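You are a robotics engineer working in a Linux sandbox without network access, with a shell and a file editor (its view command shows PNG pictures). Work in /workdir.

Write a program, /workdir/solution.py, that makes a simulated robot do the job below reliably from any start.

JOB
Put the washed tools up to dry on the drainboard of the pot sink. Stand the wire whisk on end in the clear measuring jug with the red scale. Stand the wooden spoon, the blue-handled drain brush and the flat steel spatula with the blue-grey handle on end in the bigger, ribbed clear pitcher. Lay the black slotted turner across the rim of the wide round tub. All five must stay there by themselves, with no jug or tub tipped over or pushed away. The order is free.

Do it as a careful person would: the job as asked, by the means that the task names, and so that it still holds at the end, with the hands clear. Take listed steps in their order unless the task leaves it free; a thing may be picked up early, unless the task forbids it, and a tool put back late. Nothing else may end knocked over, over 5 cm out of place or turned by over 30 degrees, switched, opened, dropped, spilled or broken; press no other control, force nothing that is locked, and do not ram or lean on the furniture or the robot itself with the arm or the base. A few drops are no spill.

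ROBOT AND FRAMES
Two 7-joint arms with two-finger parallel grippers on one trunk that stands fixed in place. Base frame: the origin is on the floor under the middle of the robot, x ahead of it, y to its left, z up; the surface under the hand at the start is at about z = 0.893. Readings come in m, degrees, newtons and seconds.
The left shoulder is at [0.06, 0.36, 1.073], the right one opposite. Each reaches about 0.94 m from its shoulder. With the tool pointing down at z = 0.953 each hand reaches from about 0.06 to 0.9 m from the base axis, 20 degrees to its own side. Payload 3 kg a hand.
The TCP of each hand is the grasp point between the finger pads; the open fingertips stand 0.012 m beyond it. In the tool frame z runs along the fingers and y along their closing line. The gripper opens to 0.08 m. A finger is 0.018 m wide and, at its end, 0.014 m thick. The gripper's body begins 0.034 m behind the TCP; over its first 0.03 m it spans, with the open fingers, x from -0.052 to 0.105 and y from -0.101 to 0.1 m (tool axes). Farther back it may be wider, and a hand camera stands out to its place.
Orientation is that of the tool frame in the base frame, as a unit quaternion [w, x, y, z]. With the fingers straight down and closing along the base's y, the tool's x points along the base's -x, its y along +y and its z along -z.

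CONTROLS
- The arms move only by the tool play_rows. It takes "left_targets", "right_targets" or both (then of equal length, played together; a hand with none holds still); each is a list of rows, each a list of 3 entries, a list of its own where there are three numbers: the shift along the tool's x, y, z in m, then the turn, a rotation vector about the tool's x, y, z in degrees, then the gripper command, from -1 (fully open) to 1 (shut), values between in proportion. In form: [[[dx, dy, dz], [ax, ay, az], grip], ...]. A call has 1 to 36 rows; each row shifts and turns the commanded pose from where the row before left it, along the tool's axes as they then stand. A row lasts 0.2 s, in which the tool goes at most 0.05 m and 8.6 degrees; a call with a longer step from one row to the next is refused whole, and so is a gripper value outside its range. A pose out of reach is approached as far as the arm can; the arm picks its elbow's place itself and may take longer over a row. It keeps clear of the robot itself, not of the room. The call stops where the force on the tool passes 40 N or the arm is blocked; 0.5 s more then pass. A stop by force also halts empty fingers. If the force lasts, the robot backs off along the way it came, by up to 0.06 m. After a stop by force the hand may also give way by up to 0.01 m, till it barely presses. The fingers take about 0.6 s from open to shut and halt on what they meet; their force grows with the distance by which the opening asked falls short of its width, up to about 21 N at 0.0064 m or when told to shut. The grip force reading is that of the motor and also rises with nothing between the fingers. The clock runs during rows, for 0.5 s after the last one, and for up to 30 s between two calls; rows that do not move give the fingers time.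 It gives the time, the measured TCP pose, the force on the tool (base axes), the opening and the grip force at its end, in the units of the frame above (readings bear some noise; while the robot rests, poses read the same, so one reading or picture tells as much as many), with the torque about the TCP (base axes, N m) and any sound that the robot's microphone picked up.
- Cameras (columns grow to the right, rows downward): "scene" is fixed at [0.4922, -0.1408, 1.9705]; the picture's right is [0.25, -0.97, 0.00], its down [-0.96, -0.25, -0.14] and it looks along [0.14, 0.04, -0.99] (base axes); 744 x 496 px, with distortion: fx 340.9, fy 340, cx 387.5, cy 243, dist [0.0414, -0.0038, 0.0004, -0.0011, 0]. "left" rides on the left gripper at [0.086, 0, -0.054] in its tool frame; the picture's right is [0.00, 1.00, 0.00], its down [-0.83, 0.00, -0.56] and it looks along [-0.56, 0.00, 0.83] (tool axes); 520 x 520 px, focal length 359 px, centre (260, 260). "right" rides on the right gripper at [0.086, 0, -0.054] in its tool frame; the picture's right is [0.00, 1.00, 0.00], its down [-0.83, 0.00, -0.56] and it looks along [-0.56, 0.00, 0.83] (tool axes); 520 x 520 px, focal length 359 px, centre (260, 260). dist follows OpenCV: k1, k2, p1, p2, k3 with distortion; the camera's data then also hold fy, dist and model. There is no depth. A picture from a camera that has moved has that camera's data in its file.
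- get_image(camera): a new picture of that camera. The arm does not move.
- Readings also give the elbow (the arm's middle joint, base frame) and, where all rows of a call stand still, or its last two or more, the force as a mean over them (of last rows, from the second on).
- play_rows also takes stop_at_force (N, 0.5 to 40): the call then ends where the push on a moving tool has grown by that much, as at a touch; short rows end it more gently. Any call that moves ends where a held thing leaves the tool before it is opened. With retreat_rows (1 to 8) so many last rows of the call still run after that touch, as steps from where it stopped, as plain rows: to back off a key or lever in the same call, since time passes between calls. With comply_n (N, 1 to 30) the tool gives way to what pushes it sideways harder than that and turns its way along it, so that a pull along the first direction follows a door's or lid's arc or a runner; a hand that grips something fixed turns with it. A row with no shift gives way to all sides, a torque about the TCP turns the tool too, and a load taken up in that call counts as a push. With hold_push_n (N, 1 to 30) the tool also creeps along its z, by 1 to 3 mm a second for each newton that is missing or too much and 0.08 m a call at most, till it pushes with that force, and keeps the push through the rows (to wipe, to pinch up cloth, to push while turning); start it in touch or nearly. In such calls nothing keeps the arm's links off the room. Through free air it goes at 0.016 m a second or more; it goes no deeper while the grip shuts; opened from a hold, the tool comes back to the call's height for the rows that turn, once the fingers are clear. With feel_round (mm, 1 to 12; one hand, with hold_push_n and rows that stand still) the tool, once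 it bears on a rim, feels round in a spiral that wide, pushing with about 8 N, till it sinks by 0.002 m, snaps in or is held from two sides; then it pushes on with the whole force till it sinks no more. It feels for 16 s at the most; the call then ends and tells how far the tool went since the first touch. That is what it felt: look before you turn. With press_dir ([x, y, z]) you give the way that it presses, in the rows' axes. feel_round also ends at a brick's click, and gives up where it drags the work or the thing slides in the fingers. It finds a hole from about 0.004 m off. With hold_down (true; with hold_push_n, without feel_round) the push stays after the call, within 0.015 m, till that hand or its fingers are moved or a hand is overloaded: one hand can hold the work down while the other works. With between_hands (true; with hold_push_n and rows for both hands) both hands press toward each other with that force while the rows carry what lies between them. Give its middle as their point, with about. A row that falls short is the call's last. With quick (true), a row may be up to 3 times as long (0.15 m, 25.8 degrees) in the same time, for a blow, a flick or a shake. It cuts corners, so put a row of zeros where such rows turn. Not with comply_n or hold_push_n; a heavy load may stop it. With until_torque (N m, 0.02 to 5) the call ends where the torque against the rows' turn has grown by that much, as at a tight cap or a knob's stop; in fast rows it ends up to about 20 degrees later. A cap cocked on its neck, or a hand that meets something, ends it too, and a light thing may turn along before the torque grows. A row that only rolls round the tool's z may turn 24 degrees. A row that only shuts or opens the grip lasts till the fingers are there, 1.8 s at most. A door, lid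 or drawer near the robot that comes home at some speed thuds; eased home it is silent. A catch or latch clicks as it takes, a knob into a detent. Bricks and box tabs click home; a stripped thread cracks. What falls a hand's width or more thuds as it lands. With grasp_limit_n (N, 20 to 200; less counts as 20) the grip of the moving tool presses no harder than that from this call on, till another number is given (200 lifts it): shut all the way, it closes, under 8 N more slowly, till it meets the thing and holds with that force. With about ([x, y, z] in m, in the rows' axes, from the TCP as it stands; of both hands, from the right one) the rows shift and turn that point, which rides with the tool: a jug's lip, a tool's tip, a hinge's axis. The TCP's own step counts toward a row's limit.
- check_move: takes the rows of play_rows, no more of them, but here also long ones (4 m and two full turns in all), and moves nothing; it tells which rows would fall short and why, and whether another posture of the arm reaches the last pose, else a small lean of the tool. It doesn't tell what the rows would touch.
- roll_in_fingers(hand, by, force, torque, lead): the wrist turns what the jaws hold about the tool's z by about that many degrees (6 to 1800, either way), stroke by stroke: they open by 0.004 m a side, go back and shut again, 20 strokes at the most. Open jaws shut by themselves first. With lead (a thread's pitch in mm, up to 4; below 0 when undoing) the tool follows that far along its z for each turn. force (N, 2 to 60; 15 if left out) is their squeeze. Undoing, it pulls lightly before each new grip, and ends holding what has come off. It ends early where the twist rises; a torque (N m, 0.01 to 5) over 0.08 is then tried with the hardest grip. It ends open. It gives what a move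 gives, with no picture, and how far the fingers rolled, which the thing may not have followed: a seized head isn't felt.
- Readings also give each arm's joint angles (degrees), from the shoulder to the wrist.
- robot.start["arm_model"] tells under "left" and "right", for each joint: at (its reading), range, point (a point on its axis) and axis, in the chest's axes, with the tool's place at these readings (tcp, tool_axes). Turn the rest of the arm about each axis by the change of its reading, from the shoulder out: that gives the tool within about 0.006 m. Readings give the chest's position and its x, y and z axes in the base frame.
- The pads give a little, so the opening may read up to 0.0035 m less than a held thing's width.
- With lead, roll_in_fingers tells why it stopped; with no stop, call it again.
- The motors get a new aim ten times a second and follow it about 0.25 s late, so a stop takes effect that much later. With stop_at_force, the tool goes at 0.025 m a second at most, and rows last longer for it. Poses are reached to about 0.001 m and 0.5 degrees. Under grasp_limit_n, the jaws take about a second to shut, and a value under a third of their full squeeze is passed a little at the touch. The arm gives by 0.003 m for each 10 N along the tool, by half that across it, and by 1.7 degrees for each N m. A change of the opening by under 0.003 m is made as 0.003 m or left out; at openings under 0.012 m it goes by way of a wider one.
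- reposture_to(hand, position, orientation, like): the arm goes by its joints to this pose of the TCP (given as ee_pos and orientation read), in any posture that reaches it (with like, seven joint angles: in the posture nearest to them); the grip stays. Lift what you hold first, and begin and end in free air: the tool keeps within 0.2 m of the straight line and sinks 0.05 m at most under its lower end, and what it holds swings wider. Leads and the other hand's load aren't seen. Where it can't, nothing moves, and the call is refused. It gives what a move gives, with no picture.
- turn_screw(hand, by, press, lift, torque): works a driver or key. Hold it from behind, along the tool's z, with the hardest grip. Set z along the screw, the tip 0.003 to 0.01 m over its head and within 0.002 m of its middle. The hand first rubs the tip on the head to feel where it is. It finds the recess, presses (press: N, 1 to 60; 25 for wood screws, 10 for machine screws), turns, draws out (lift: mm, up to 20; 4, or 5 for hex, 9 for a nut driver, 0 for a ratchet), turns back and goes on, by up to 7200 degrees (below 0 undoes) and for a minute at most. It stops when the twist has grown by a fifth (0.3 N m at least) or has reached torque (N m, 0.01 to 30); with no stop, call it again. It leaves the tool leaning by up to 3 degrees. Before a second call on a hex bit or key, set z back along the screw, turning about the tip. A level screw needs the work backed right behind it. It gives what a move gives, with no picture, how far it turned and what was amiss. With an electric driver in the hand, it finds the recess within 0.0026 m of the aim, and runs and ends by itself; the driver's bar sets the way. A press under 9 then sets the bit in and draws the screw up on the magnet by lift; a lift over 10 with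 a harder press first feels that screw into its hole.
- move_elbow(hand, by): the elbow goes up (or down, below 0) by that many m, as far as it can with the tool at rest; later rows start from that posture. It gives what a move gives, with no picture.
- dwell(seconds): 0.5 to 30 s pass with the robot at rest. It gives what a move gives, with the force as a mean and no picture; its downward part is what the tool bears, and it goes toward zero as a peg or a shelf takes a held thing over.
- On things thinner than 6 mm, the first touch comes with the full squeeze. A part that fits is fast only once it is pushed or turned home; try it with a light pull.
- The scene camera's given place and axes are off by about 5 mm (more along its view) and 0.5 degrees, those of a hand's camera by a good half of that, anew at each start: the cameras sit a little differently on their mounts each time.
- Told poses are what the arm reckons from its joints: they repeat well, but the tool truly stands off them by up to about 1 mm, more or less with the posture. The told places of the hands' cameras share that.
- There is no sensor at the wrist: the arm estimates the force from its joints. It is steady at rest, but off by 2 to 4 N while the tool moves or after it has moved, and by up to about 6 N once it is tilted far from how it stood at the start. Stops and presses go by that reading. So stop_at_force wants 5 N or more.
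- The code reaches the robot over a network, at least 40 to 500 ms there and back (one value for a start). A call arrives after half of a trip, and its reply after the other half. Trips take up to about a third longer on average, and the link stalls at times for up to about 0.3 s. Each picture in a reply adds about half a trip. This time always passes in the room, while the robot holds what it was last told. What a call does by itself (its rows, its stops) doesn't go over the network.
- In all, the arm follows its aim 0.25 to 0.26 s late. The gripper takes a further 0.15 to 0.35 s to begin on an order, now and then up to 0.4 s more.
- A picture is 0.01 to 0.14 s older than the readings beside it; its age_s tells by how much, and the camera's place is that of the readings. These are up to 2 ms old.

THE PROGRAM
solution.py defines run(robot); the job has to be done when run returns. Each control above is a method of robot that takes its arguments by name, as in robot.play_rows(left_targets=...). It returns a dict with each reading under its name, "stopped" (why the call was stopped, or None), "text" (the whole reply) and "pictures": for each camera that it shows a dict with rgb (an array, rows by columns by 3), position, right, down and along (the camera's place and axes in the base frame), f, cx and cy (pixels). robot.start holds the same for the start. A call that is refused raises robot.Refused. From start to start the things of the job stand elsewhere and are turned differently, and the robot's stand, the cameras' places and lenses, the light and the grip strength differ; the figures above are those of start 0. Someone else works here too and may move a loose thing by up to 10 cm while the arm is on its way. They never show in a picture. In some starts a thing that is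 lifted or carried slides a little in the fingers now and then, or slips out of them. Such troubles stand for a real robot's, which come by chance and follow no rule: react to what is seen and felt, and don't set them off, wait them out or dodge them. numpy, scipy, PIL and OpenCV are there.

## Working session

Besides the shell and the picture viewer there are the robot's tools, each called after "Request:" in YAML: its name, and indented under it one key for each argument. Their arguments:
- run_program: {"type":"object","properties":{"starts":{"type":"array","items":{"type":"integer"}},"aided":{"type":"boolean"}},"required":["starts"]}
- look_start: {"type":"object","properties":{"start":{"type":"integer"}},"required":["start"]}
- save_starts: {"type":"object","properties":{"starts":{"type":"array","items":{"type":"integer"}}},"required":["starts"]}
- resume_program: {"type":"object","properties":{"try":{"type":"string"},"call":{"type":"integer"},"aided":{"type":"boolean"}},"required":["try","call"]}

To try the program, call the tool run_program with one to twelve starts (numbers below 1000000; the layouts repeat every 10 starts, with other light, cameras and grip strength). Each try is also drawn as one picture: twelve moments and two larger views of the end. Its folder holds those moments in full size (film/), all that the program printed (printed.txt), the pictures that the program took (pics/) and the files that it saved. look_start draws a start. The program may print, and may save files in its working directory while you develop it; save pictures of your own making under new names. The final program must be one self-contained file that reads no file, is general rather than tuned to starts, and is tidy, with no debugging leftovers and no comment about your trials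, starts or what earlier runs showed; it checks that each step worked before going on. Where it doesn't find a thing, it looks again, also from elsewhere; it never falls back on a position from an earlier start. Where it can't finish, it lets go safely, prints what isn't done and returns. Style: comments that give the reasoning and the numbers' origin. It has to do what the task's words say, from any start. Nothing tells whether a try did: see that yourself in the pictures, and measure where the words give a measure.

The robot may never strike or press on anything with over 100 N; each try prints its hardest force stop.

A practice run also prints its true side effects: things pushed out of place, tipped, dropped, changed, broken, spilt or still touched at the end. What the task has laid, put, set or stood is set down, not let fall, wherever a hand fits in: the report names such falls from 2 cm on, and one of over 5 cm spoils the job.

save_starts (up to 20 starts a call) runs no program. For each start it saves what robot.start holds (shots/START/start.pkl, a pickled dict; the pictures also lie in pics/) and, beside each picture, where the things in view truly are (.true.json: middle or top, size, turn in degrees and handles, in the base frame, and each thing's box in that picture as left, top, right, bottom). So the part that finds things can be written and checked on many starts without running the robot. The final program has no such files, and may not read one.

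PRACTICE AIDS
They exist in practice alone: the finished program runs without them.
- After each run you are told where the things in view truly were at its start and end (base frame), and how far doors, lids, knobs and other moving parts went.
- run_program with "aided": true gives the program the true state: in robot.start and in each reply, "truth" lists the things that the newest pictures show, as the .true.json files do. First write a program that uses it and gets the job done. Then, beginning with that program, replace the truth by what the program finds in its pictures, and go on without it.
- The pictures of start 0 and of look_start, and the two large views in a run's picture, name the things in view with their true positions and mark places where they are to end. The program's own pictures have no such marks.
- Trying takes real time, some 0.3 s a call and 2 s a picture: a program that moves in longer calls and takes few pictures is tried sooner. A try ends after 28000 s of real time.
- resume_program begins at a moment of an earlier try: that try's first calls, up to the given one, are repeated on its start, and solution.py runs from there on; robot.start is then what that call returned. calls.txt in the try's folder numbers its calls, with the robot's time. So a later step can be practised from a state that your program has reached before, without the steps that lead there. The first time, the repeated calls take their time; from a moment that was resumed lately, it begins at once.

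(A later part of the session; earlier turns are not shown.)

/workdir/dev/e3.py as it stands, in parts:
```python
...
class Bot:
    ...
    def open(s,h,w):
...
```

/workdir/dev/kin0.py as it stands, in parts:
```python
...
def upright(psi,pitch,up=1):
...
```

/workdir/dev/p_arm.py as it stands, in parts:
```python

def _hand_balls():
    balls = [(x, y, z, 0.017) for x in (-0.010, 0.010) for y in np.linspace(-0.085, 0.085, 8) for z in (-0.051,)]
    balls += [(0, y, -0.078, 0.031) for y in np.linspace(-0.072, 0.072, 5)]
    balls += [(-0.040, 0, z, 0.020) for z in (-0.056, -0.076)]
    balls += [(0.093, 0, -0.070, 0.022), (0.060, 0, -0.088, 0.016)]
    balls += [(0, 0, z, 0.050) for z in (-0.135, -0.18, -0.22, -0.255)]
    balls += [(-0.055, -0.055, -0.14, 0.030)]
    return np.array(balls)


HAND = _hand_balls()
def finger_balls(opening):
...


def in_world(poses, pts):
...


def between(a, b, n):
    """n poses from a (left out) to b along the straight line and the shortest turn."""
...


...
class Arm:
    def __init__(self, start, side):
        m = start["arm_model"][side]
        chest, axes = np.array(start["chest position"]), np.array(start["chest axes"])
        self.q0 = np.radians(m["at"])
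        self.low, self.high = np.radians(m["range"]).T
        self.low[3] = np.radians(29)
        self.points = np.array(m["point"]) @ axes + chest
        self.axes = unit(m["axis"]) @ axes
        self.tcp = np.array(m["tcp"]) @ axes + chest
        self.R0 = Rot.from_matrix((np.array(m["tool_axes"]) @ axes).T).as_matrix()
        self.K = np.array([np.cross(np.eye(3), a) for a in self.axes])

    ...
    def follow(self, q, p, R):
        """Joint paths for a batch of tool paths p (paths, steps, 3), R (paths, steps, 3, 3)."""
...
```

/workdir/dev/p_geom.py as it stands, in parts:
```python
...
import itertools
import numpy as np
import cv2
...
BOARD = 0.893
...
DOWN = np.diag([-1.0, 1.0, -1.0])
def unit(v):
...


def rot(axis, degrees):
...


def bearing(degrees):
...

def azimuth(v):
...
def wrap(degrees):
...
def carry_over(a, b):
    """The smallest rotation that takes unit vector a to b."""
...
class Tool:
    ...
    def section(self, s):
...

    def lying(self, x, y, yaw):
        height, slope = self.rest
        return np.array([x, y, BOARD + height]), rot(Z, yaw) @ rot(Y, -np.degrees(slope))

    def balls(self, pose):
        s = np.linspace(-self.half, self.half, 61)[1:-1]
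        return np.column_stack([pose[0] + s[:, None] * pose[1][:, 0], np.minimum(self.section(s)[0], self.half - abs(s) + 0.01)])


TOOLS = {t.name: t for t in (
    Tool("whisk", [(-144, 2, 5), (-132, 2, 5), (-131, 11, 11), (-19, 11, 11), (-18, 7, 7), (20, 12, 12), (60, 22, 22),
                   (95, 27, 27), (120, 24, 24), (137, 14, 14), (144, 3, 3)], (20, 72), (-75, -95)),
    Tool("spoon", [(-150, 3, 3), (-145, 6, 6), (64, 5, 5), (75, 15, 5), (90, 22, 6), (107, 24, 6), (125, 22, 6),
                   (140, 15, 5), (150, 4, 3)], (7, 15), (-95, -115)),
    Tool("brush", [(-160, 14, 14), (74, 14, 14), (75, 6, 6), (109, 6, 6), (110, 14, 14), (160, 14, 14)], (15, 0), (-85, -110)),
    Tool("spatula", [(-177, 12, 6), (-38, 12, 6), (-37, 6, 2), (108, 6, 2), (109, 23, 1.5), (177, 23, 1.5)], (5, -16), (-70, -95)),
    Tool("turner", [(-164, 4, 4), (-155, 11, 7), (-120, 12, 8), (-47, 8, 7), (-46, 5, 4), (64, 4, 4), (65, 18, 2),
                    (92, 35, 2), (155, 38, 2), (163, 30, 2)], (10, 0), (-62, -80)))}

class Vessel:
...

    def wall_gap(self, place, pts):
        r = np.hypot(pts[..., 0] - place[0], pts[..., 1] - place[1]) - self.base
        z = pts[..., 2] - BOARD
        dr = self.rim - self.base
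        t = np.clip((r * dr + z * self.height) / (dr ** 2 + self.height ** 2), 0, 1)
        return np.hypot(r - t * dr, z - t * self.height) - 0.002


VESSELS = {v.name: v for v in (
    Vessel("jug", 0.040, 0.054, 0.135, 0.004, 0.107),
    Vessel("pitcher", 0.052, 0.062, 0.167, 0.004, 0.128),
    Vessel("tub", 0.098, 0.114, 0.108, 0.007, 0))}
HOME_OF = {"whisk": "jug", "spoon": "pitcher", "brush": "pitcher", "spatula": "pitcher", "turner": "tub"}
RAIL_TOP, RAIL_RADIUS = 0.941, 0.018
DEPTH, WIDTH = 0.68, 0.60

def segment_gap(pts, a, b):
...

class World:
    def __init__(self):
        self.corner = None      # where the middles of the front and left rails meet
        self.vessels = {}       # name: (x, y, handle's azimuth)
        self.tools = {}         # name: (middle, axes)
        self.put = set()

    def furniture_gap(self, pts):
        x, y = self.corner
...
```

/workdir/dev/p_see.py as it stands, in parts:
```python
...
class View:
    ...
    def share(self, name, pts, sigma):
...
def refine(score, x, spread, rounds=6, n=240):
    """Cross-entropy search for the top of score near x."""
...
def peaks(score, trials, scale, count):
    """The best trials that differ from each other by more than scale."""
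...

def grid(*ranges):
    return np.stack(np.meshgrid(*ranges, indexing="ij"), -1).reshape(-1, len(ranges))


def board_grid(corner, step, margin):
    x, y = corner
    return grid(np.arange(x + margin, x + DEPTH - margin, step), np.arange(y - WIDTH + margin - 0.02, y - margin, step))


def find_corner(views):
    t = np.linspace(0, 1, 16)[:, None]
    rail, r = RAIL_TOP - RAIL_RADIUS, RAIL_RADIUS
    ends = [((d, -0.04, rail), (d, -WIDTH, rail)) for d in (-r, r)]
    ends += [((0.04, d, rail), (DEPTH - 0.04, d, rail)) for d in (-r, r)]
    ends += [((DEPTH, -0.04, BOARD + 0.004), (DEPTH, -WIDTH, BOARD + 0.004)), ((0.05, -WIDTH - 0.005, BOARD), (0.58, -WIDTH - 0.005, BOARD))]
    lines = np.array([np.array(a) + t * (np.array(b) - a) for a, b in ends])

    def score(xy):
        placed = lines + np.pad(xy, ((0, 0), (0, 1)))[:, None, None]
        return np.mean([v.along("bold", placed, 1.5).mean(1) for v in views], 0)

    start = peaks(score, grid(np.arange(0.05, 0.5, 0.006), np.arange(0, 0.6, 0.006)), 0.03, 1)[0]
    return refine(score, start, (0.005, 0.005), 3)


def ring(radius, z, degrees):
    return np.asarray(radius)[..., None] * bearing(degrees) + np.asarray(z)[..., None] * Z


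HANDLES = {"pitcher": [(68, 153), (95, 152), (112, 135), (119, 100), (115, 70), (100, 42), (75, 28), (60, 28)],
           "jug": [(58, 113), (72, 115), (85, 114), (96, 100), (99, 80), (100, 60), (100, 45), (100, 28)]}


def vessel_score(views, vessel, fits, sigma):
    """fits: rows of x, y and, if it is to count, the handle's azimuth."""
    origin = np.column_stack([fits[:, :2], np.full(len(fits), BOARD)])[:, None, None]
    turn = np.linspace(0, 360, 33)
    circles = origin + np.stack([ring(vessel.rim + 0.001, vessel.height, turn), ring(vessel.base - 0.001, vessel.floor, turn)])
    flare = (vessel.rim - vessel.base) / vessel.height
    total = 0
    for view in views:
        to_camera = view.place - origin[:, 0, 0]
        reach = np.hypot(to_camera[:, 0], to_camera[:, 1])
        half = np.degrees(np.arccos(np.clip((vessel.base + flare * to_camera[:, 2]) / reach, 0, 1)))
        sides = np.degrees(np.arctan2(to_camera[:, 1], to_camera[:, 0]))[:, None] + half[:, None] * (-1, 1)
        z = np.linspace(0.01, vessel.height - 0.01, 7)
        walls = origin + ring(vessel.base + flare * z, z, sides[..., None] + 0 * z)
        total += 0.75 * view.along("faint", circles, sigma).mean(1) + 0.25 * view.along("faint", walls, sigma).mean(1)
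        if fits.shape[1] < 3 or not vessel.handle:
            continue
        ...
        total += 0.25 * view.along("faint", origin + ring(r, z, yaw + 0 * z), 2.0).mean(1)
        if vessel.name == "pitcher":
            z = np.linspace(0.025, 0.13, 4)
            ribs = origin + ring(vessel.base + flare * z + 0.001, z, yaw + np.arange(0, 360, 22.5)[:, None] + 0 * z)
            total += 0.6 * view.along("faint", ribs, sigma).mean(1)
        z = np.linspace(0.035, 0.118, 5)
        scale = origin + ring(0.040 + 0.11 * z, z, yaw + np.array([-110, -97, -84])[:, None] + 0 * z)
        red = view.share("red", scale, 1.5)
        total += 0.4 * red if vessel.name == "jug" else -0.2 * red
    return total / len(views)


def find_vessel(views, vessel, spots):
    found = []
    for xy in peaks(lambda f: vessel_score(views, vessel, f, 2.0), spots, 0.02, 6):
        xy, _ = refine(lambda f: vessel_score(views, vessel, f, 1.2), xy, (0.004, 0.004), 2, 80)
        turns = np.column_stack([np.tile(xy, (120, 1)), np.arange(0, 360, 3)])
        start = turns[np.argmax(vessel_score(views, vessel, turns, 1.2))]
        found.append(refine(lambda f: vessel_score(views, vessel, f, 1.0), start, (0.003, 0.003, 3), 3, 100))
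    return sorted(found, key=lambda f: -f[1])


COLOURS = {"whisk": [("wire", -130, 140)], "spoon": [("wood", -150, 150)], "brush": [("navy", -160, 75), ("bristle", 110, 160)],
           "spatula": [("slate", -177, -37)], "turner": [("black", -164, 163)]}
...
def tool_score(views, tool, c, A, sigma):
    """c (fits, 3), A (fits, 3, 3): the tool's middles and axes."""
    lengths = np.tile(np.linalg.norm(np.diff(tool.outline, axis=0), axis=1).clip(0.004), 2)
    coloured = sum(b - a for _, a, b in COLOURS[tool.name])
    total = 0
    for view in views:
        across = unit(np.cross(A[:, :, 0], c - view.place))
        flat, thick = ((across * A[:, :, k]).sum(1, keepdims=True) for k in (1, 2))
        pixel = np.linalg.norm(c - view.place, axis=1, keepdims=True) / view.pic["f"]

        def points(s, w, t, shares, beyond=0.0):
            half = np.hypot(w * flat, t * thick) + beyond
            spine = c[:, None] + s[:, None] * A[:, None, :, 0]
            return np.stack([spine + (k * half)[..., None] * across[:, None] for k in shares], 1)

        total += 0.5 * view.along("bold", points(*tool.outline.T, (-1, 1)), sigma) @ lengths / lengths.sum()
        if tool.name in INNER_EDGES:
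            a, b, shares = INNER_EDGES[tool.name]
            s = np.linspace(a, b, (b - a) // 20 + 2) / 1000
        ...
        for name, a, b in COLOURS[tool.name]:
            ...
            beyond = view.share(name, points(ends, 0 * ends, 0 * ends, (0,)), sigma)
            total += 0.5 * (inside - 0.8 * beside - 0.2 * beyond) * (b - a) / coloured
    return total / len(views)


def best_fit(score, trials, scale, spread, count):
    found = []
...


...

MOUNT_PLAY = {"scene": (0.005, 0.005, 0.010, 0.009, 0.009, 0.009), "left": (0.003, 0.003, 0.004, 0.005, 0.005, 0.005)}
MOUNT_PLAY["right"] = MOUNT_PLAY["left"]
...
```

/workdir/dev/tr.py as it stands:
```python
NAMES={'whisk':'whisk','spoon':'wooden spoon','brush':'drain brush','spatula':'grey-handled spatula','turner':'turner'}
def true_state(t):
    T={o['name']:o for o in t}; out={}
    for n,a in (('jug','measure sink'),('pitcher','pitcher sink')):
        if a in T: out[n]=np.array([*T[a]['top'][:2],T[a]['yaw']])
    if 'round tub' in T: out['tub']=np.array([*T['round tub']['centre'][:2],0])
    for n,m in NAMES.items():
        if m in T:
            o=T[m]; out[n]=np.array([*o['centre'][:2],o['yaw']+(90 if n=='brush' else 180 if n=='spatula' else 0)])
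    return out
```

View /tmp/m.png

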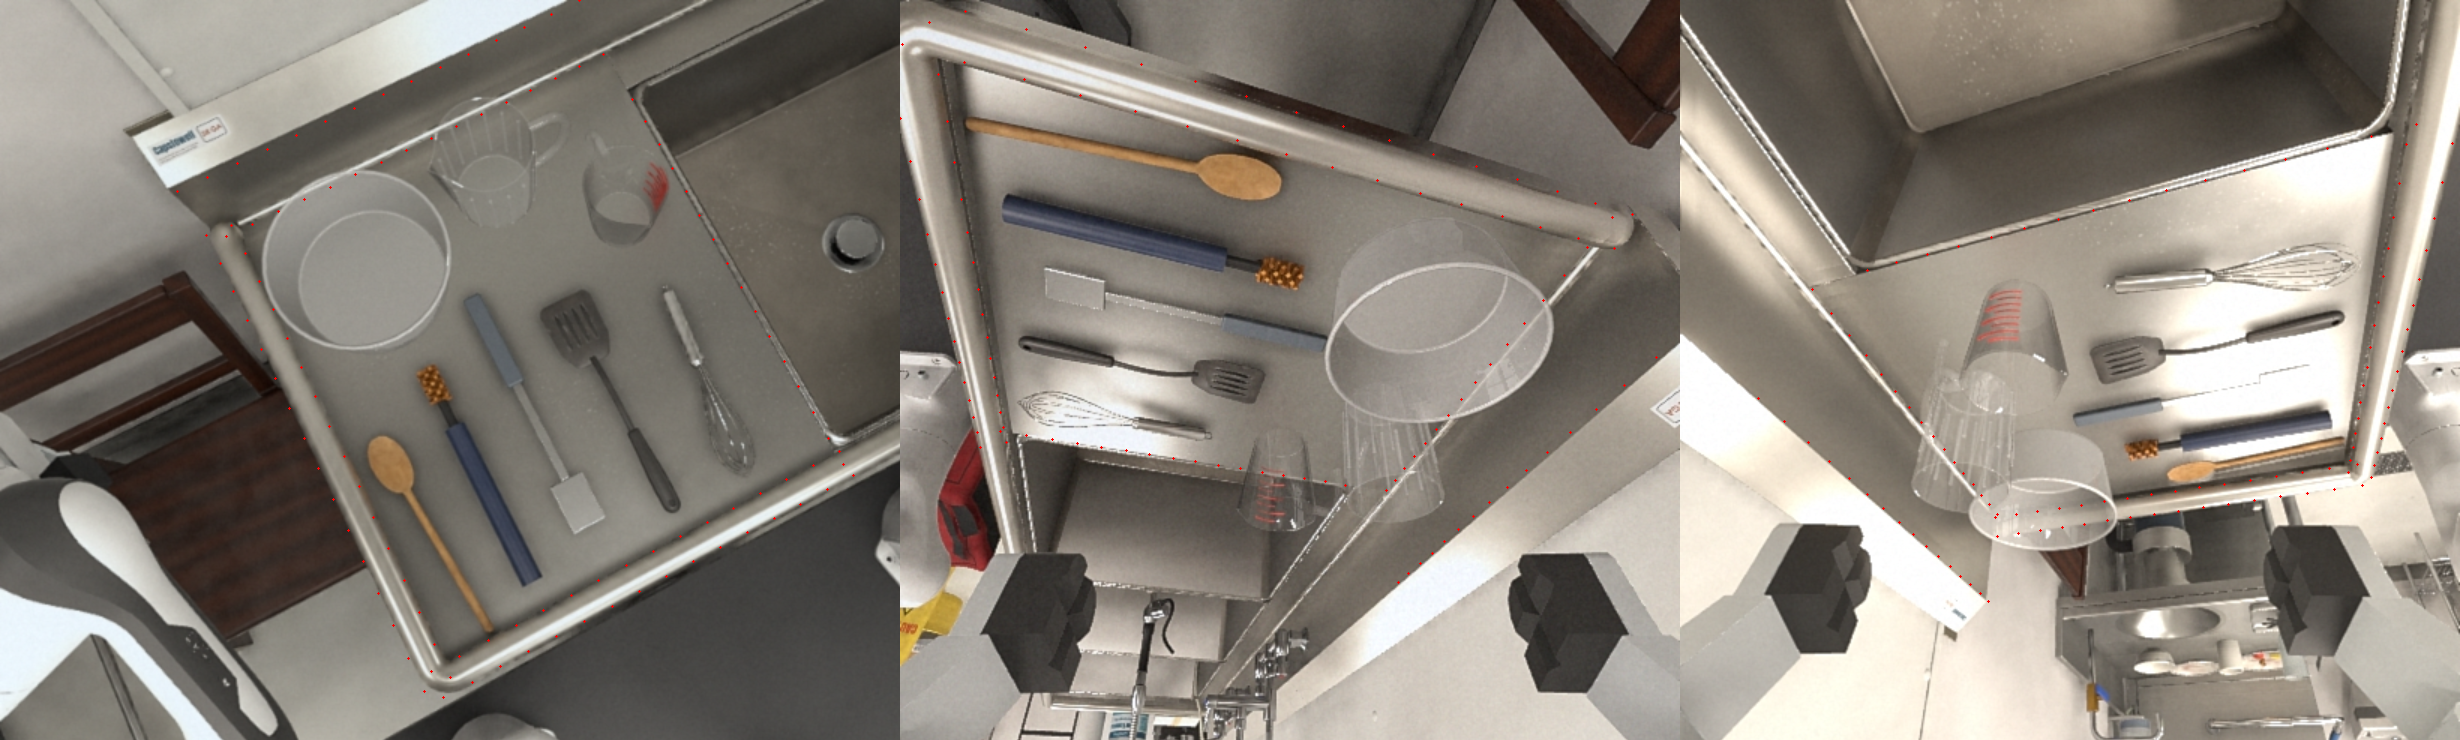

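```bash
cd /workdir; python3 - <<'E'
s=open('dev/p_geom.py').read()
s=s.replace('import numpy as np','from types import SimpleNamespace as Record\n\nimport numpy as np')
s=s.replace('RAIL_TOP, RAIL_RADIUS = 0.941, 0.018\nDEPTH, WIDTH = 0.68, 0.60','RAIL_HEIGHT, RAIL_RADIUS = 0.927, 0.015\nDEPTH, WIDTH = 0.692, 0.612')
s=s.replace('RAIL_TOP - RAIL_RADIUS','RAIL_HEIGHT')
s=s.replace('(20, 72), (-75, -95))','(20, 72), (-70, -85, -100, -55, -35))')
s=s.replace('(7, 15), (-95, -115))','(7, 15), (-92, -105, -120, -30, 20))')
s=s.replace('(15, 0), (-85, -110))','(15, 0), (-80, -95, -115, -35, 15))')
s=s.replace('(5, -16), (-70, -95))','(5, -16), (-66, -85, -110, -50, 0))')
s=s.replace('(10, 0), (-62, -80))','(10, 0), (-62, -80, -100, -20, 20))')
a=s.index('class World:')
s=s[:a]+'''def grid(*ranges):
    return np.stack(np.meshgrid(*ranges, indexing="ij"), -1).reshape(-1, len(ranges))


def disc(radius, step):
    spots = grid(*[step * np.arange(-12, 13)] * 2)
    return spots[np.hypot(*spots.T) <= radius]


def at_height(xy, z):
    return np.concatenate([xy, np.broadcast_to(z, np.shape(xy)[:-1])[..., None]], -1)


class World:
    def __init__(self):
        self.corner = None      # where the middles of the front and left rails meet
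        self.vessels = {}       # name: (x, y, handle's azimuth)
        self.tools = {}         # name: (middle, axes)
        self.put = set()
        self.robot = []         # capsules (end, end, radius) of the parts of the robot that stand still

    def without(self, *names):
        rest = copy.copy(self)
        rest.vessels = {n: v for n, v in self.vessels.items() if n not in names}
        rest.tools = {n: t for n, t in self.tools.items() if n not in names}
        return rest

    def spots(self, step, margin):
        x, y = self.corner
        return grid(np.arange(x + margin, x + DEPTH - margin, step), np.arange(y - WIDTH + margin - 0.02, y - margin, step))

    def furniture_gap(self, pts):
        corner = at_height(self.corner, RAIL_HEIGHT)
        raised = np.maximum(pts, (-9, -9, RAIL_HEIGHT))
        rails = np.minimum(segment_gap(raised, corner, corner - 2 * Y), segment_gap(raised, corner, corner + DEPTH * X))
        back = corner[0] + DEPTH - pts[..., 0] + np.clip(pts[..., 2] - 1.07, 0, 0.05)
        return np.minimum(rails - RAIL_RADIUS, back)

    def tool_gap(self, name, pts):
        tool, (c, A) = TOOLS[name], self.tools[name]
        local = (pts - c) @ A
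        s = np.clip(local[..., 0], -tool.half, tool.half)
        w, t = tool.section(s)
        side = np.hypot(np.maximum(np.abs(local[..., 1]) - (w - t).clip(0), 0), local[..., 2]) - t
        return np.hypot(np.maximum(side, 0), local[..., 0] - s) + np.minimum(side, 0)

    def gap(self, pts):
        """The distance from each point to the nearest thing, the board's top left aside."""
        gaps = [self.furniture_gap(pts)] + [self.tool_gap(name, pts) for name in self.tools]
        gaps += [VESSELS[name].gap(place, pts) for name, place in self.vessels.items()]
        gaps += [segment_gap(pts, a, b) - radius for a, b, radius in self.robot]
        return np.min(gaps, 0)
'''
s=s.replace('''    def wall_gap(self, place, pts):''','''    def gap(self, place, pts):''')
s=s.replace('''        return np.hypot(r - t * dr, z - t * self.height) - 0.002
''','''        wall = np.hypot(r - t * dr, z - t * self.height) - 0.002
        if not self.handle:
            return wall
        a = at_height(place[:2], BOARD) + bearing(place[2]) * (self.handle - 0.028)
        return np.minimum(wall, segment_gap(pts, a + 0.05 * Z, a + (self.height - 0.03) * Z) - 0.028)

    def room(self, place, pts):
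        """How far inside the wall the points are."""
        radius = np.interp(pts[..., 2] - BOARD, [0, self.height], [self.base, self.rim]) - 0.002
        return radius - np.hypot(pts[..., 0] - place[0], pts[..., 1] - place[1])
''')
open('dev/p_geom.py','w').write(s)

s=open('dev/p_see.py').read()
a=s.index('def grid('); b=s.index('def ring(')
s=s[:a]+'''def find_corner(views):
    t = np.linspace(0, 1, 16)[:, None]
    pieces = [((0, -0.05, RAIL_HEIGHT), -0.5 * Y, side * RAIL_RADIUS) for side in (-1, 1)]
    pieces += [((0.05, 0, RAIL_HEIGHT), 0.55 * X, side * RAIL_RADIUS) for side in (-1, 1)]
    pieces += [((DEPTH, -0.05, 1.065), -0.5 * Y, 0), ((0.05, -WIDTH, BOARD), 0.53 * X, 0)]

    def score(xy):
        total = 0
        for view in views:
            starts = [at_height(xy, 0) + start for start, _, _ in pieces]
            lines = [(a + out * unit(np.cross(d, a - view.place)))[:, None] + t * d for a, (_, d, out) in zip(starts, pieces)]
            total += view.along("bold", np.stack(lines, 1), 1.2).mean(1) / len(views)
        return total

    start = peaks(score, grid(np.arange(0.05, 0.5, 0.006), np.arange(0, 0.6, 0.006)), 0.03, 1)[0]
    return refine(score, start, (0.005, 0.005), 3)


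'''+s[b:]
# visibility-normalised scores
s=s.replace('''    total = 0
    for view in views:
        to_camera''','''    total = seen = 0
    for view in views:
        seen += view.share("free", circles[:, :, ::3], 1.0)
        to_camera''')
s=s.replace('''        total += 0.4 * red if vessel.name == "jug" else -0.2 * red
    return total / len(views)''','''        total += 0.4 * red if vessel.name == "jug" else -0.2 * red
    return per_view(total, seen, views)''')
s=s.replace('''def ring(''','''def per_view(total, seen, views):
    """A score's mean over the views, in which a hidden or cut-off part counts little against the fit."""
    return total / (0.75 * seen + 0.25 * len(views))


def ring(''')
s=s.replace('''    total = 0
    for view in views:
        across''','''    total = seen = 0
    for view in views:
        seen += view.share("free", c[:, None] + tool.s[::3, None] * A[:, None, :, 0], 1.0)
        across''')
s=s.replace('''(b - a) / coloured
    return total / len(views)''','''(b - a) / coloured
    return per_view(total, seen, views)''')
a=s.index('def find_vessel('); b=s.index('COLOURS = ')
s=s[:a]+'''def find_vessel(views, vessel, spots, known=None):
    starts = [] if known is None else [known]
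    for xy in peaks(lambda f: vessel_score(views, vessel, f, 2.0), spots, 0.02, 6):
        xy, _ = refine(lambda f: vessel_score(views, vessel, f, 1.2), xy, (0.004, 0.004), 2, 80)
        turns = np.column_stack([np.tile(xy, (120, 1)), np.arange(0, 360, 3)])
        starts.append(turns[np.argmax(vessel_score(views, vessel, turns, 1.2))])
    fits = [refine(lambda f: vessel_score(views, vessel, f, 1.0), start, (0.003, 0.003, 3), 3, 100) for start in starts]
    return max(fits, key=lambda f: f[1])


'''+s[b:]
a=s.index('def best_fit('); b=s.index('MOUNT_PLAY = ')
s=s[:a]+'''def best_pose(views, tool, poses, doubt, trials, spread):
    """The best fit and its score in a family of poses; poses and doubt take rows of the family's numbers."""
    def score(fits, sigma):
        c, A = poses(fits)
        return tool_score(views, tool, c, A, sigma) - doubt(fits, c[:, None] + 0.9 * tool.s[::3, None] * A[:, None, :, 0])

    found = []
    for start in peaks(lambda f: score(f, 2.5), trials, np.multiply(spread, 4), 3):
        x, _ = refine(lambda f: score(f, 2.0), start, spread, 3, 140)
        found.append(refine(lambda f: score(f, 1.0), x, np.multiply(spread, 0.4), 4, 140))
    x, top = max(found, key=lambda f: f[1])
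    (c,), (A,) = poses(x[None])
    return Record(pose=(c, A), score=top)


def find_lying(views, world, tool, spots, rises=((0, 0),)):
    """Fits: x, y, yaw and how far the handle's end and the head's end are off the board."""
    def poses(fits):
        return tool.lying(fits[:, :2], fits[:, 2], np.abs(fits[:, 3:]))

    def doubt(fits, spine):
        walls = [VESSELS[n].gap(place, spine).min(1) < 0.004 for n, place in world.vessels.items() if not np.any(rises)]
        return 0.3 * (world.furniture_gap(spine).min(1) < -0.003) + 0.1 * np.any(walls, 0)

    name, a, b = COLOURS[tool.name][0]
    middle = {"whisk": -0.075, "turner": -0.105}.get(tool.name, (a + b) / 2000)
    trials = []
    for rise in rises:
        (c,), (A,) = poses(np.array([[0, 0, 0, *rise]], float))
        reach, _, height = c + middle * A[:, 0]
        marks = at_height(spots, height)
        strength = sum(v.share(name, marks[:, None], 1.5) for v in views) - 3 * (world.furniture_gap(marks) < 0.005)
        strong = spots[np.argsort(-strength)[:(300 if name in ("wire", "black") else 100) // int(np.sqrt(len(rises)))]]
        trials += [np.column_stack([strong - reach * bearing(yaw)[:2], np.tile([yaw, *rise], (len(strong), 1))])
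                   for yaw in np.arange(0, 360, 7.5)]
    play = 0.012 if len(rises) > 1 else 1e-5
    return best_pose(views, tool, poses, doubt, np.concatenate(trials), (0.008, 0.008, 4, play, play))


def find_standing(views, tool, vessel, place):
    """Fits: where the tool's line meets the vessel's floor and its mouth, the turn about that line, and the foot's rise."""
    def poses(fits):
        foot = at_height(place[:2] + fits[:, :2], BOARD + vessel.floor + np.abs(fits[:, 5]))
        down = unit(foot - at_height(place[:2] + fits[:, 2:4], BOARD + vessel.height))
        flat = unit(np.cross(down, bearing(fits[:, 4])))
        return foot - tool.half * down, np.stack([down, np.cross(flat, down), flat], -1)

    def doubt(fits, spine):
        outside = (np.hypot(*fits[:, :2].T) - vessel.base).clip(0) + (np.hypot(*fits[:, 2:4].T) - vessel.rim + 0.003).clip(0)
        return 20 * outside + 2 * np.abs(fits[:, 5])

    turns = (0,) if tool.name in ("whisk", "brush") else (0, 60, 120)
    trials = np.array([(*foot, *mouth, turn, 0) for foot in disc(vessel.base - 0.004, 0.014)
                       for mouth in disc(vessel.rim - 0.002, 0.008) for turn in turns])
    return best_pose(views, tool, poses, doubt, trials, (0.008, 0.008, 0.004, 0.004, 25, 0.004))


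def find_held(views, tool, hand, held):
    """Fits: how far the tool has swivelled between the pads, slid along itself and moved along the fingers."""
    def poses(fits):
        swivel = Rot.from_rotvec(np.radians(fits[:, :1]) * Y).as_matrix()
        grip = held[0] - (held[0] @ held[1][:, 0]) * held[1][:, 0]
        c = grip + fits[:, 2:] * Z + np.einsum("nij,nj->ni", swivel, held[0] - grip + fits[:, 1:2] * held[1][:, 0])
        return hand[0] + c @ hand[1].T, hand[1] @ swivel @ held[1]

    def doubt(fits, spine):
        return np.abs(fits) @ (0.0005, 1.0, 4.0)

    return best_pose(views, tool, poses, doubt, grid(np.arange(-60, 61, 1.5), np.arange(-0.05, 0.051, 0.005), [0]), (1, 0.005, 0.002))


'''+s[b:]
open('dev/p_see.py','w').write(s)

s=open('dev/p_geom.py').read()
a=s.index('    def lying(self'); b=s.index('    def balls(')
s=s[:a]+'''    def lying(self, xy, yaw, rise):
        """Poses for rows of places, yaws and heights of the two ends over the board."""
        slope = np.clip(self.rest[1] + (rise[:, 1] - rise[:, 0]) / (2 * self.half), -0.9, 0.9)
        A = Rot.from_euler("ZY", np.column_stack([np.radians(yaw), -np.arcsin(slope)])).as_matrix()
        return at_height(xy, BOARD + self.rest[0] + rise.mean(1)), A

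'''+s[b:]
open('dev/p_geom.py','w').write(s)

s=open('dev/p_arm.py').read()
s=s.replace('''        self.q0 = np''','''        self.side = side
        self.q0 = np''')
open('dev/p_arm.py','w').write(s)
E
cat > dev/p_plan.py <<'E'


NO_WAY = 100
SWING_STEPS = 26
HOVER, LIFT = 0.05, 0.10


def shifted(pose, by):
    return pose[0] + by, pose[1]


def stack(paths):
    return np.array([[p for p, _ in path] for path in paths]), np.array([[R for _, R in path] for path in paths])


def chain(start, *legs):
    path = []
    for pose, n in legs:
        path += between(path[-1] if path else start, pose, n)
    return path


def swings(a, b, arches=(0.05,)):
    """Paths from pose a to b: a turn about the vertical, either way round, with the tilt that is left, over an arch."""
    yaw = wrap(azimuth(b[1][:, 1]) - azimuth(a[1][:, 1]))
    t = np.arange(1, SWING_STEPS + 1)[:, None] / SWING_STEPS
    (p,), (R,) = stack([between(a, (b[0], rot(Z, -yaw) @ b[1]), SWING_STEPS)])
    return [list(zip(p + arch * np.sin(np.pi * t) * Z, Rot.from_rotvec(np.radians(turn) * t * Z).as_matrix() @ R))
            for turn in ([yaw] if abs(yaw) < 45 else [yaw, yaw - 360 * np.sign(yaw)]) for arch in arches]


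def in_hand(hand, pose):
    return hand[1].T @ (pose[0] - hand[0]), hand[1].T @ pose[1]


def out_of_hand(hand, held):
    return hand[0] + hand[1] @ held[0], hand[1] @ held[1]


def hand_gap(world, poses, opening):
    balls = np.vstack([HAND, finger_balls(opening)])
    pts = in_world(poses, balls[:, :3])
    over_board = pts[..., :len(HAND), 2] - HAND[:, 3] - BOARD
    return np.minimum((world.gap(pts) - balls[:, 3]).min(-1), over_board.min(-1))


def load_gap(world, poses, tool, held):
    return world.gap(in_world(poses, held[0] + tool.skin[::3] @ held[1].T)).min(-1)


def crowding(gap, wanted, least):
    """A cost that sets in below the wanted gap, is 1 where nothing is left, and forbids gaps under the least."""
    return np.square((1 - gap / wanted).clip(0)) + NO_WAY * (gap < least)


def rated(world, arm, q, options, opening, tool=None, held=None):
    """The options (.way through the air, then .close, all of one length) with the cost of following them, cheapest first."""
    if not options:
        return []
    p, R = stack([o.way + o.close for o in options])
    joints, room, links = arm.follow(q, p, R)
    air = p[:, :len(options[0].way)], R[:, :len(options[0].way)]
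    link_gap = np.minimum(world.gap(links), links[..., 2] - BOARD) - Arm.LINK_RADII
    strides = np.degrees(np.abs(np.diff(joints, axis=1)).max(2))
    cost = (crowding(hand_gap(world, air, opening), 0.035, 0.002).sum(1) + 3 * crowding(link_gap.min((1, 2)), 0.05, 0.008)
            + 3 * crowding(room, 20, 3) + strides.sum(1) / 300 + (strides.max(1) - 20).clip(0) / 5)
    if tool:
        lowest = in_world(air, held[0] + tool.skin[::3] @ held[1].T)[..., 2].min(-1) - BOARD
        cost += crowding(np.minimum(load_gap(world, air, tool, held), lowest), 0.035, 0.002).sum(1)
        cost += 2 * (world.corner[1] - WIDTH + 0.03 - in_world(air, held[0][None])[..., 0, 1]).clip(0).sum(1)
    for option, extra, end in zip(options, cost, joints[:, -1]):
        option.cost, option.joints = option.cost + extra, end
    return sorted(options, key=lambda o: o.cost)


def grasps(world, tool, to_stand):
    """The best grasp from above for each place on the handle and each side for the camera."""
    c, A = world.tools[tool.name]
    rest, found = world.without(tool.name), []
    for (rank, s), side in itertools.product(enumerate(tool.grip), (-1,) if to_stand else (-1, 1)):
        if to_stand and tool.half - s < VESSELS[HOME_OF[tool.name]].height + 0.06:
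            continue
        x, width, spot = side * A[:, 0], 2 * tool.section(s)[0], c + s * A[:, 0]
        y = unit(np.cross(x, Z))
        options = []
        for opening in width + np.array([0.030, 0.020, 0.013]):
            tilts = grid((0, 3, -3, 6, -6, 10, -10), (0, 8, -8, 16, -16, 28, -28))
            R = np.column_stack([x, y, np.cross(x, y)]) @ Rot.from_euler("YX", tilts[:, ::-1], degrees=True).as_matrix()
            tips = np.array([(a, b * (opening / 2 + 0.010), 0.012) for a in (-0.009, 0.009) for b in (-1, 1)])
            short = ((BOARD + 0.0012 - in_world((spot + 0 * R[:, 0], R), tips)[..., 2].min(1)) / -R[:, 2, 2]).clip(0)
            p = spot - short[:, None] * R[:, :, 2]
            gap = np.min([hand_gap(rest, (p + rise * Z, R), opening) for rise in (0, 0.02, HOVER, LIFT)], 0)
            cost = (0.4 * rank + np.abs(tilts) @ (0.04, 0.05) + 30 * (width + 0.030 - opening)
                    + 4 * crowding(gap, 0.009, 0.0015) + crowding(0.012 - short, 0.003, 0.001))
            k = np.argmin(cost)
            options.append(Record(pose=(p[k], R[k]), opening=opening, width=width, cost=cost[k], held=in_hand((p[k], R[k]), (c, A))))
        found.append(min(options, key=lambda o: o.cost))
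    return sorted((g for g in found if g.cost < NO_WAY), key=lambda g: g.cost)


def reaches(world, arm, q, here, grasp):
    hover, lift = shifted(grasp.pose, HOVER * Z), shifted(grasp.pose, LIFT * Z)
    return rated(world, arm, q, [Record(way=way, close=chain(lift, (hover, 1), (grasp.pose, 2), (lift, 3)), cost=grasp.cost, grasp=grasp)
                                 for way in swings(here, lift, (0, 0.08))], grasp.opening)


def leaning(tool, held, upright, toward, angles):
    """Hand poses that tilt the tool about its foot, which stays as high as it is."""
    skin = held[0] + tool.skin @ held[1].T
    pivot = held[0] + (tool.half - 0.02) * held[1][:, 0]
    R = Rot.from_rotvec(np.radians(angles)[:, None] * bearing(toward + 90)).as_matrix() @ upright[1]
    p = upright[0] + upright[1] @ pivot - R @ pivot
    p[:, 2] += in_world(upright, skin)[:, 2].min() - in_world((p, R), skin)[..., 2].min(1)
    return p, R


def stands(world, tool, held, opening, headings=None):
    """Ways to lower the tool head first into its vessel and lean it on the rim."""
    vessel = VESSELS[HOME_OF[tool.name]]
    place, outside = world.vessels[vessel.name], world.without(vessel.name)
    to_come = any(HOME_OF[n] == vessel.name and n not in world.put and n != tool.name for n in TOOLS)
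    facing = azimuth(place[:2] - SHOULDERS["right" if place[1] < 0.05 else "left"][:2])
    skin = held[0] + tool.skin @ held[1].T
    head = skin[np.argmax(tool.skin[::8, 1]) * 8:][:8]
    feet = disc(vessel.base, 0.004)
    found = []
    for heading in facing + np.arange(-90, 91, 15) if headings is None else headings:
        R = np.column_stack([Z, bearing(heading - 90), bearing(heading)]) @ carry_over(held[1][:, 0], -X)
        tip = R @ (held[0] + tool.half * held[1][:, 0])
        shaft = at_height(place[:2] + feet, BOARD)[:, None, None] + (head @ R.T - tip) * (1, 1, 0) + np.arange(0.02, 0.38, 0.02)[:, None, None] * Z
        gap = np.minimum(outside.gap(shaft).min((1, 2)), vessel.room(place, shaft[:, 0]).min(1))
        cost = 10 * crowding(gap, 0.009, -0.004) - 50 * gap.clip(0, 0.02) - 100 * to_come * feet @ bearing(facing)[:2]
        bottoms = at_height(place[:2] + feet, BOARD + vessel.floor + 0.001) - tip
        cost += 5 * crowding(hand_gap(world, (bottoms, R), opening), 0.015, 0.003)
        k = np.argmin(cost)
        if cost[k] > NO_WAY / 2:
            continue
        bottom = bottoms[k], R
        above = shifted(bottom, (vessel.height + 0.025) * Z)
        before = shifted(above, -0.13 * bearing(heading))
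        options = []
        for toward in heading + np.arange(-180, 180, 15):
            angles = np.arange(0, 36.0)
            p, tilted = leaning(tool, held, bottom, toward, angles)
            pts = in_world((p, tilted), skin)
            at_rim = np.abs(pts[..., 2] - BOARD - vessel.height + 0.02) < 0.025
            n = max(np.argmax(np.append(np.where(at_rim, vessel.room(place, pts), 1).min(1) < 0.001, True)) - 1, 0)
            lean = p[n], tilted[n]
            clear = shifted(lean, 0.01 * Z - 0.07 * lean[1][:, 2])
            close = chain(before, (above, 4), (bottom, 4), (lean, 3), (clear, 3))
            poses = tuple(a[0] for a in stack([close]))
            extra = (5 * crowding(hand_gap(world, poses, opening).min(), 0.02, 0.003)
                     + 4 * crowding(outside.gap(pts[:n + 1:2]).min() - min(gap[k], 0.004) + 0.004, 0.006, -0.002)
                     + 4 * crowding(load_gap(world, (poses[0][:4], poses[1][:4]), tool, held).min(), 0.012, min(gap[k], 0) - 0.001)
                     + abs(wrap(heading - facing)) / (40 if to_come else 120)
                     + (1 - np.cos(np.radians(toward - heading))) * (1.5 if to_come else 0.4))
            if vessel.name == "pitcher" and "whisk" not in world.put:
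                extra += 3 * max(0, 1 - abs(wrap(toward - azimuth(world.vessels["jug"] - place))) / 70)
            options.append(Record(before=before, above=above, bottom=bottom, heading=heading, toward=toward, angle=angles[n],
                                  close=close, cost=cost[k] - cost.min() + extra, base=cost[k], gap=gap[k], foot=feet[k]))
        for option in sorted(options, key=lambda o: o.cost)[:4]:
            option.cost += 4 * to_come + 1 + option.base
            found.append(option)
    return [o for o in found if o.cost < NO_WAY / 2]


def lays(world, tool, held, opening, on_tub):
    """Ways to lay the tool across the tub's rim, or else on a free part of the board."""
    if on_tub:
        tub = VESSELS["tub"]
        yaw, along, across = grid(np.arange(0, 360, 10), (0, 0.012, -0.012, 0.024, -0.024), (0, 0.02, -0.02)).T
        xy = world.vessels["tub"][:2] + (along[:, None] * bearing(yaw) + across[:, None] * bearing(yaw + 90))[:, :2]
        c, A = tool.lying(xy, yaw, np.full((len(yaw), 2), tub.height))
        cost = 3000 * along ** 2 + 30 * np.abs(across)
    else:
        spots = world.spots(0.03, 0.12)
        k, yaw = grid(np.arange(len(spots)), np.arange(0, 360, 30)).T
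        c, A = tool.lying(spots[k], yaw, np.zeros((len(yaw), 2)))
        cost = 1 - np.cos(np.radians(yaw)) + 3 * np.linalg.norm(spots[k] - world.corner - (0.26, -0.28), axis=1)
        cost += 4 * crowding(world.gap(c - (tool.half + 0.02) * A[:, :, 0] + 0.07 * Z), 0.06, 0)
    R = A @ held[1].T
    p = c - R @ held[0]
    pts = in_world((c, A), tool.skin[::3])
    rest = world.without("tub") if on_tub else world
    cost += 6 * crowding(np.min([rest.gap(pts + rise * Z).min(1) for rise in (0, 0.03, 0.06)], 0), 0.03, 0.004)
    cost += 4 * crowding(np.minimum(hand_gap(rest, (p, R), opening), hand_gap(world, (p + 0.04 * Z, R), opening)), 0.025, 0.003)
    if on_tub:
        # The hand still has to get at the tools that lie near the tub.
        for name in set(world.tools) - world.put:
            for grasp in grasps(world, TOOLS[name], True)[:1]:
                balls = in_world(grasp.pose, HAND[:, :3])
                reach = np.linalg.norm(pts[:, :, None, :2] - balls[:, :2], axis=-1) - HAND[:, 3]
                cost += 4 * crowding(reach.min((1, 2)).clip(0), 0.02, -1)
    found = []
    for turn in np.unique(yaw):
        k = np.argmin(np.where(yaw == turn, cost, np.inf))
        bottom = p[k], R[k]
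        above = shifted(bottom, 0.06 * Z)
        found.append(Record(before=above, above=above, bottom=bottom, close=chain(above, (bottom, 2)), cost=cost[k]))
    return [o for o in found if o.cost < NO_WAY / 2]


def carries(world, arm, q, here, tool, held, opening, placings):
    options = [Record(**vars(o), way=way) for o in placings for way in swings(here, o.before, (0.03, 0.12))]
    return [o for o in rated(world, arm, q, options, opening, tool, held) if o.cost < NO_WAY / 2]


def placings(world, tool, held, opening, aside):
    if aside or tool.name == "turner":
        return lays(world, tool, held, opening, not aside)
    return stands(world, tool, held, opening)


def best_plan(world, arm, q, here, tool, aside=False):
    """The cheapest grasp from which this arm can also put the tool away (or aside), or None."""
    best, rest = None, world.without(tool.name)
    for grasp in grasps(world, tool, not aside and tool.name != "turner")[:4]:
        reach = reaches(world, arm, q, here, grasp)[0]
        if reach.cost > min(NO_WAY / 2, best.cost - 2 if best else NO_WAY):
            continue
        ends = placings(rest, tool, grasp.held, grasp.opening, aside)
        for carry in carries(rest, arm, reach.joints, reach.close[-1], tool, grasp.held, grasp.opening, ends)[:1]:
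            if best is None or reach.cost + carry.cost < best.cost:
                best = Record(hand=arm.side, reach=reach, carry=carry, aside=aside, cost=reach.cost + carry.cost)
    return best
E
python3 - <<'E'
s=open('/workdir/dev/p_plan.py').read()
s=s.replace("cost=cost[k] - cost.min() + extra, base=cost[k], gap=gap[k], foot=feet[k]))","cost=cost[k] + extra + 4 * to_come + 1, gap=gap[k], foot=feet[k]))")
s=s.replace('''        for option in sorted(options, key=lambda o: o.cost)[:4]:
            option.cost += 4 * to_come + 1 + option.base
            found.append(option)
''','''        found += sorted(options, key=lambda o: o.cost)[:4]
''')
open('/workdir/dev/p_plan.py','w').write(s)
s=open('/workdir/dev/p_arm.py').read()
s=s.replace('''def _hand_balls():''','''SHOULDERS = {"left": np.array([0.06, 0.36, 1.073]), "right": np.array([0.06, -0.36, 1.073])}
CAMERA = np.array([0.086, 0, -0.054])
CAMERA_TILT = 34.2


def looking(camera, target):
    ray = unit(np.subtract(target, camera))
    R = rot(Z, azimuth(ray)) @ rot(Y, CAMERA_TILT - np.degrees(np.arccos(-ray[2]))) @ DOWN
    return camera - R @ CAMERA, R


def _hand_balls():''')
open('/workdir/dev/p_arm.py','w').write(s)
E
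cat > dev/off.py <<'E'
import sys,pickle,json,time,glob,os
def load(*fs): exec(compile(''.join(open('/workdir/dev/'+f).read() for f in fs),'/tmp/all.py','exec'),globals()); open('/tmp/all.py','w').write(''.join(open('/workdir/dev/'+f).read() for f in fs))
load(*[f for f in ('p_geom.py','p_arm.py','p_see.py','p_plan.py','p_job.py','tr.py') if os.path.exists('/workdir/dev/'+f)])
np.set_printoptions(linewidth=200,suppress=True,precision=3)
def homes():
    for f in sorted(glob.glob('/workdir/runs/00[56]_*/look_home.pkl')):
        d=pickle.load(open(f,'rb')); s=int(f.split('start')[1].split('/')[0])
        T=true_state(json.load(open(f'/workdir/shots/{s%10}/pics/000_scene.true.json'))['things']); T.update(true_state(d['truth']))
        yield s,d,T
def world_of(T):
    w=World(); w.corner=T['spatula'][:2]+(-0.265,0.260)
    for n in VESSELS: w.vessels[n]=T[n]
    for n,t in TOOLS.items():
        c,A=t.lying(T[n][None,:2],T[n][None,2],np.zeros((1,2))); w.tools[n]=(c[0],A[0])
    return w
E
cat > /tmp/p.py <<'E'
exec(open('/workdir/dev/off.py').read())
HOME={h:looking(np.array([0.46,sg*0.56,1.42]),(0.62,sg*0.02,0.93)) for h,sg in (('left',1),('right',-1))}
Q=np.radians([-9,-13,-10,86,13,107,-88])
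for s,d,T in homes():
    w=world_of(T); arms={h:Arm(d['start'],h) for h in HOME}
    for n in ('turner','brush','spoon','spatula','whisk'):
        t=time.time(); P={}
        for h in arms:
            w.robot=[]
            P[h]=best_plan(w,arms[h],Q,HOME[h],TOOLS[n])
        ok=[p for p in P.values() if p]
        if not ok: print(s,n,'NONE',len(grasps(w,TOOLS[n],n!='turner'))); w.tools.pop(n); w.put.add(n); continue
        p=min(ok,key=lambda p:p.cost); c=p.carry; g=p.reach.grasp
        o=f"{s} {n:8s}"+' '.join(f"{h[0]}={P[h].cost:.1f}" if P[h] else f'{h[0]}=--' for h in P)+f" g{g.cost:.1f} r{p.reach.cost:.1f}"
        if n!='turner': o+=f" head {c.heading:.0f} tow {wrap(c.toward):.0f} ang {c.angle} foot {c.foot*1000} gap {c.gap*1000:.0f}"; end=c.close[-4]
        else: end=c.bottom
        w.tools[n]=out_of_hand(end,g.held); w.put.add(n)
        if n=='turner': o+=f" yaw {azimuth(w.tools[n][1][:,0]):.0f} off {(w.tools[n][0][:2]-T['tub'][:2])*1000}"
        print(o,f'{time.time()-t:.1f}s',flush=True)
E
python3 /tmp/p.py
```

```text
20 turner  l=0.9 r=-- g0.0 r0.6 yaw -50 off [0. 0.] 3.4s
20 brush   l=-- r=3.8 g0.0 r0.6 head 37 tow 37 ang 6.0 foot [28.  8.] gap 9 10.6s
20 spoon   l=-- r=7.6 g0.7 r0.9 head -8 tow 67 ang 14.0 foot [ 0. 16.] gap 9 10.2s
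20 spatula l=-- r=1.7 g0.0 r0.3 head -23 tow -83 ang 24.0 foot [-24.  12.] gap 13 6.2s
20 whisk   l=-- r=2.5 g0.0 r1.2 head -25 tow -25 ang 19.0 foot [0. 0.] gap 13 8.0s
21 turner  l=0.5 r=-- g0.0 r0.3 yaw 70 off [0. 0.] 3.5s
21 brush   l=4.2 r=4.1 g0.4 r1.0 head 56 tow 56 ang 7.0 foot [24. 16.] gap 9 5.4s
21 spoon   l=-- r=7.5 g0.7 r1.3 head 56 tow -4 ang 13.0 foot [ 16. -12.] gap 8 5.4s
21 spatula l=1.2 r=1.5 g0.0 r0.3 head 26 tow 86 ang 24.0 foot [-20. -12.] gap 17 3.6s
21 whisk   l=1.1 r=1.6 g0.0 r0.3 head 20 tow 20 ang 19.0 foot [0. 0.] gap 13 3.2s
22 turner  l=1.3 r=-- g0.0 r0.6 yaw -40 off [-9.193  7.713] 3.3s
22 brush   l=-- r=4.0 g0.0 r0.6 head 47 tow 47 ang 7.0 foot [28.  8.] gap 8 10.4s
22 spoon   l=-- r=7.6 g0.7 r1.2 head 47 tow -13 ang 14.0 foot [ 12. -16.] gap 8 10.7s
22 spatula l=-- r=1.5 g0.0 r0.3 head 2 tow -58 ang 24.0 foot [-24.   0.] gap 17 6.5s
22 whisk   l=-- r=1.8 g0.0 r0.5 head -21 tow -21 ang 19.0 foot [0. 0.] gap 13 8.3s
23 turner  l=1.2 r=4.6 g0.0 r0.3 yaw -40 off [-9.193  7.713] 3.3s
23 brush   l=-- r=4.0 g0.0 r0.6 head 48 tow 48 ang 7.0 foot [28.  8.] gap 8 10.0s
23 spoon   l=8.3 r=8.1 g0.7 r1.7 head 48 tow -12 ang 14.0 foot [ 12. -16.] gap 8 10.0s
23 spatula l=1.5 r=1.6 g0.0 r0.3 head 3 tow 78 ang 21.0 foot [-24.   0.] gap 17 3.2s
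23 whisk   l=3.8 r=8.5 g0.5 r1.6 head -65 tow -95 ang 20.0 foot [0. 0.] gap 13 4.6s
24 turner  l=3.8 r=-- g0.4 r0.7 yaw -60 off [-6.    10.392] 4.2s
24 brush NONE 3
24 spoon   l=-- r=7.2 g0.7 r1.2 head 53 tow 53 ang 9.0 foot [20. 24.] gap 9 9.4s
24 spatula l=1.4 r=1.4 g0.0 r0.3 head -7 tow -52 ang 25.0 foot [-20.   4.] gap 19 3.3s
24 whisk   l=2.8 r=1.9 g0.0 r0.6 head -13 tow -13 ang 19.0 foot [0. 0.] gap 13 3.2s
25 turner  l=0.9 r=2.2 g0.0 r0.3 yaw 140 off [0. 0.] 2.7s
25 brush   l=3.7 r=4.0 g0.0 r0.9 head 23 tow 23 ang 6.0 foot [24. 16.] gap 9 8.3s
25 spoon   l=10.0 r=8.3 g1.7 r2.3 head 38 tow -22 ang 14.0 foot [ 12. -12.] gap 10 4.9s
25 spatula l=1.2 r=1.6 g0.0 r0.3 head 23 tow 83 ang 24.0 foot [-20.  -8.] gap 17 3.1s
25 whisk   l=1.1 r=1.7 g0.0 r0.3 head 15 tow 15 ang 19.0 foot [0. 0.] gap 13 3.0s
26 turner  l=0.9 r=-- g0.0 r0.6 yaw 70 off [0. 0.] 3.0s
26 brush   l=3.7 r=3.9 g0.0 r0.5 head 7 tow 7 ang 7.0 foot [24. 16.] gap 9 9.6s
26 spoon   l=10.3 r=10.2 g1.6 r2.0 head -8 tow -53 ang 26.0 foot [-8. 16.] gap 11 3.1s
26 spatula l=1.4 r=1.7 g0.0 r0.3 head 22 tow 67 ang 27.0 foot [-28. -12.] gap 12 3.1s
26 whisk   l=1.1 r=1.6 g0.0 r0.3 head 14 tow 29 ang 20.0 foot [0. 0.] gap 13 3.2s
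27 turner  l=1.0 r=-- g0.0 r0.3 yaw 70 off [0. 0.] 3.2s
27 brush   l=3.7 r=3.9 g0.0 r0.5 head 7 tow 7 ang 7.0 foot [24. 16.] gap 9 10.0s
27 spoon   l=9.2 r=7.7 g0.7 r1.3 head 52 tow 112 ang 25.0 foot [ 12. -12.] gap 10 10.0s
27 spatula l=1.6 r=1.7 g0.0 r0.3 head 22 tow 112 ang 18.0 foot [-24.  -8.] gap 15 2.7s
27 whisk   l=3.3 r=3.3 g0.6 r1.3 head -61 tow -76 ang 19.0 foot [0. 0.] gap 13 3.2s
28 turner  l=1.3 r=2.5 g0.0 r0.6 yaw -40 off [-9.193  7.713] 3.0s
28 brush   l=3.7 r=4.0 g0.0 r0.9 head 23 tow 23 ang 6.0 foot [24. 16.] gap 9 8.1s
28 spoon   l=9.9 r=8.2 g1.2 r1.8 head 68 tow 128 ang 27.0 foot [ 16. -12.] gap 8 5.2s
28 spatula l=1.7 r=2.4 g0.0 r0.3 head 23 tow 143 ang 15.0 foot [-24. -12.] gap 14 2.5s
28 whisk   l=3.9 r=-- g0.2 r0.7 head -60 tow -105 ang 19.0 foot [0. 0.] gap 13 5.9s
29 turner  l=0.9 r=2.8 g0.0 r0.6 yaw 70 off [0. 0.] 2.6s
29 brush   l=3.9 r=4.0 g0.0 r0.9 head 8 tow 8 ang 7.0 foot [24. 16.] gap 9 8.1s
29 spoon   l=9.9 r=8.1 g1.2 r1.8 head 53 tow 113 ang 25.0 foot [ 12. -12.] gap 10 4.8s
29 spatula l=1.5 r=1.8 g0.0 r0.3 head 23 tow -67 ang 18.0 foot [-24. -12.] gap 15 2.5s
29 whisk   l=2.7 r=-- g0.0 r0.6 head -72 tow -102 ang 20.0 foot [0. 0.] gap 13 1.6s
```

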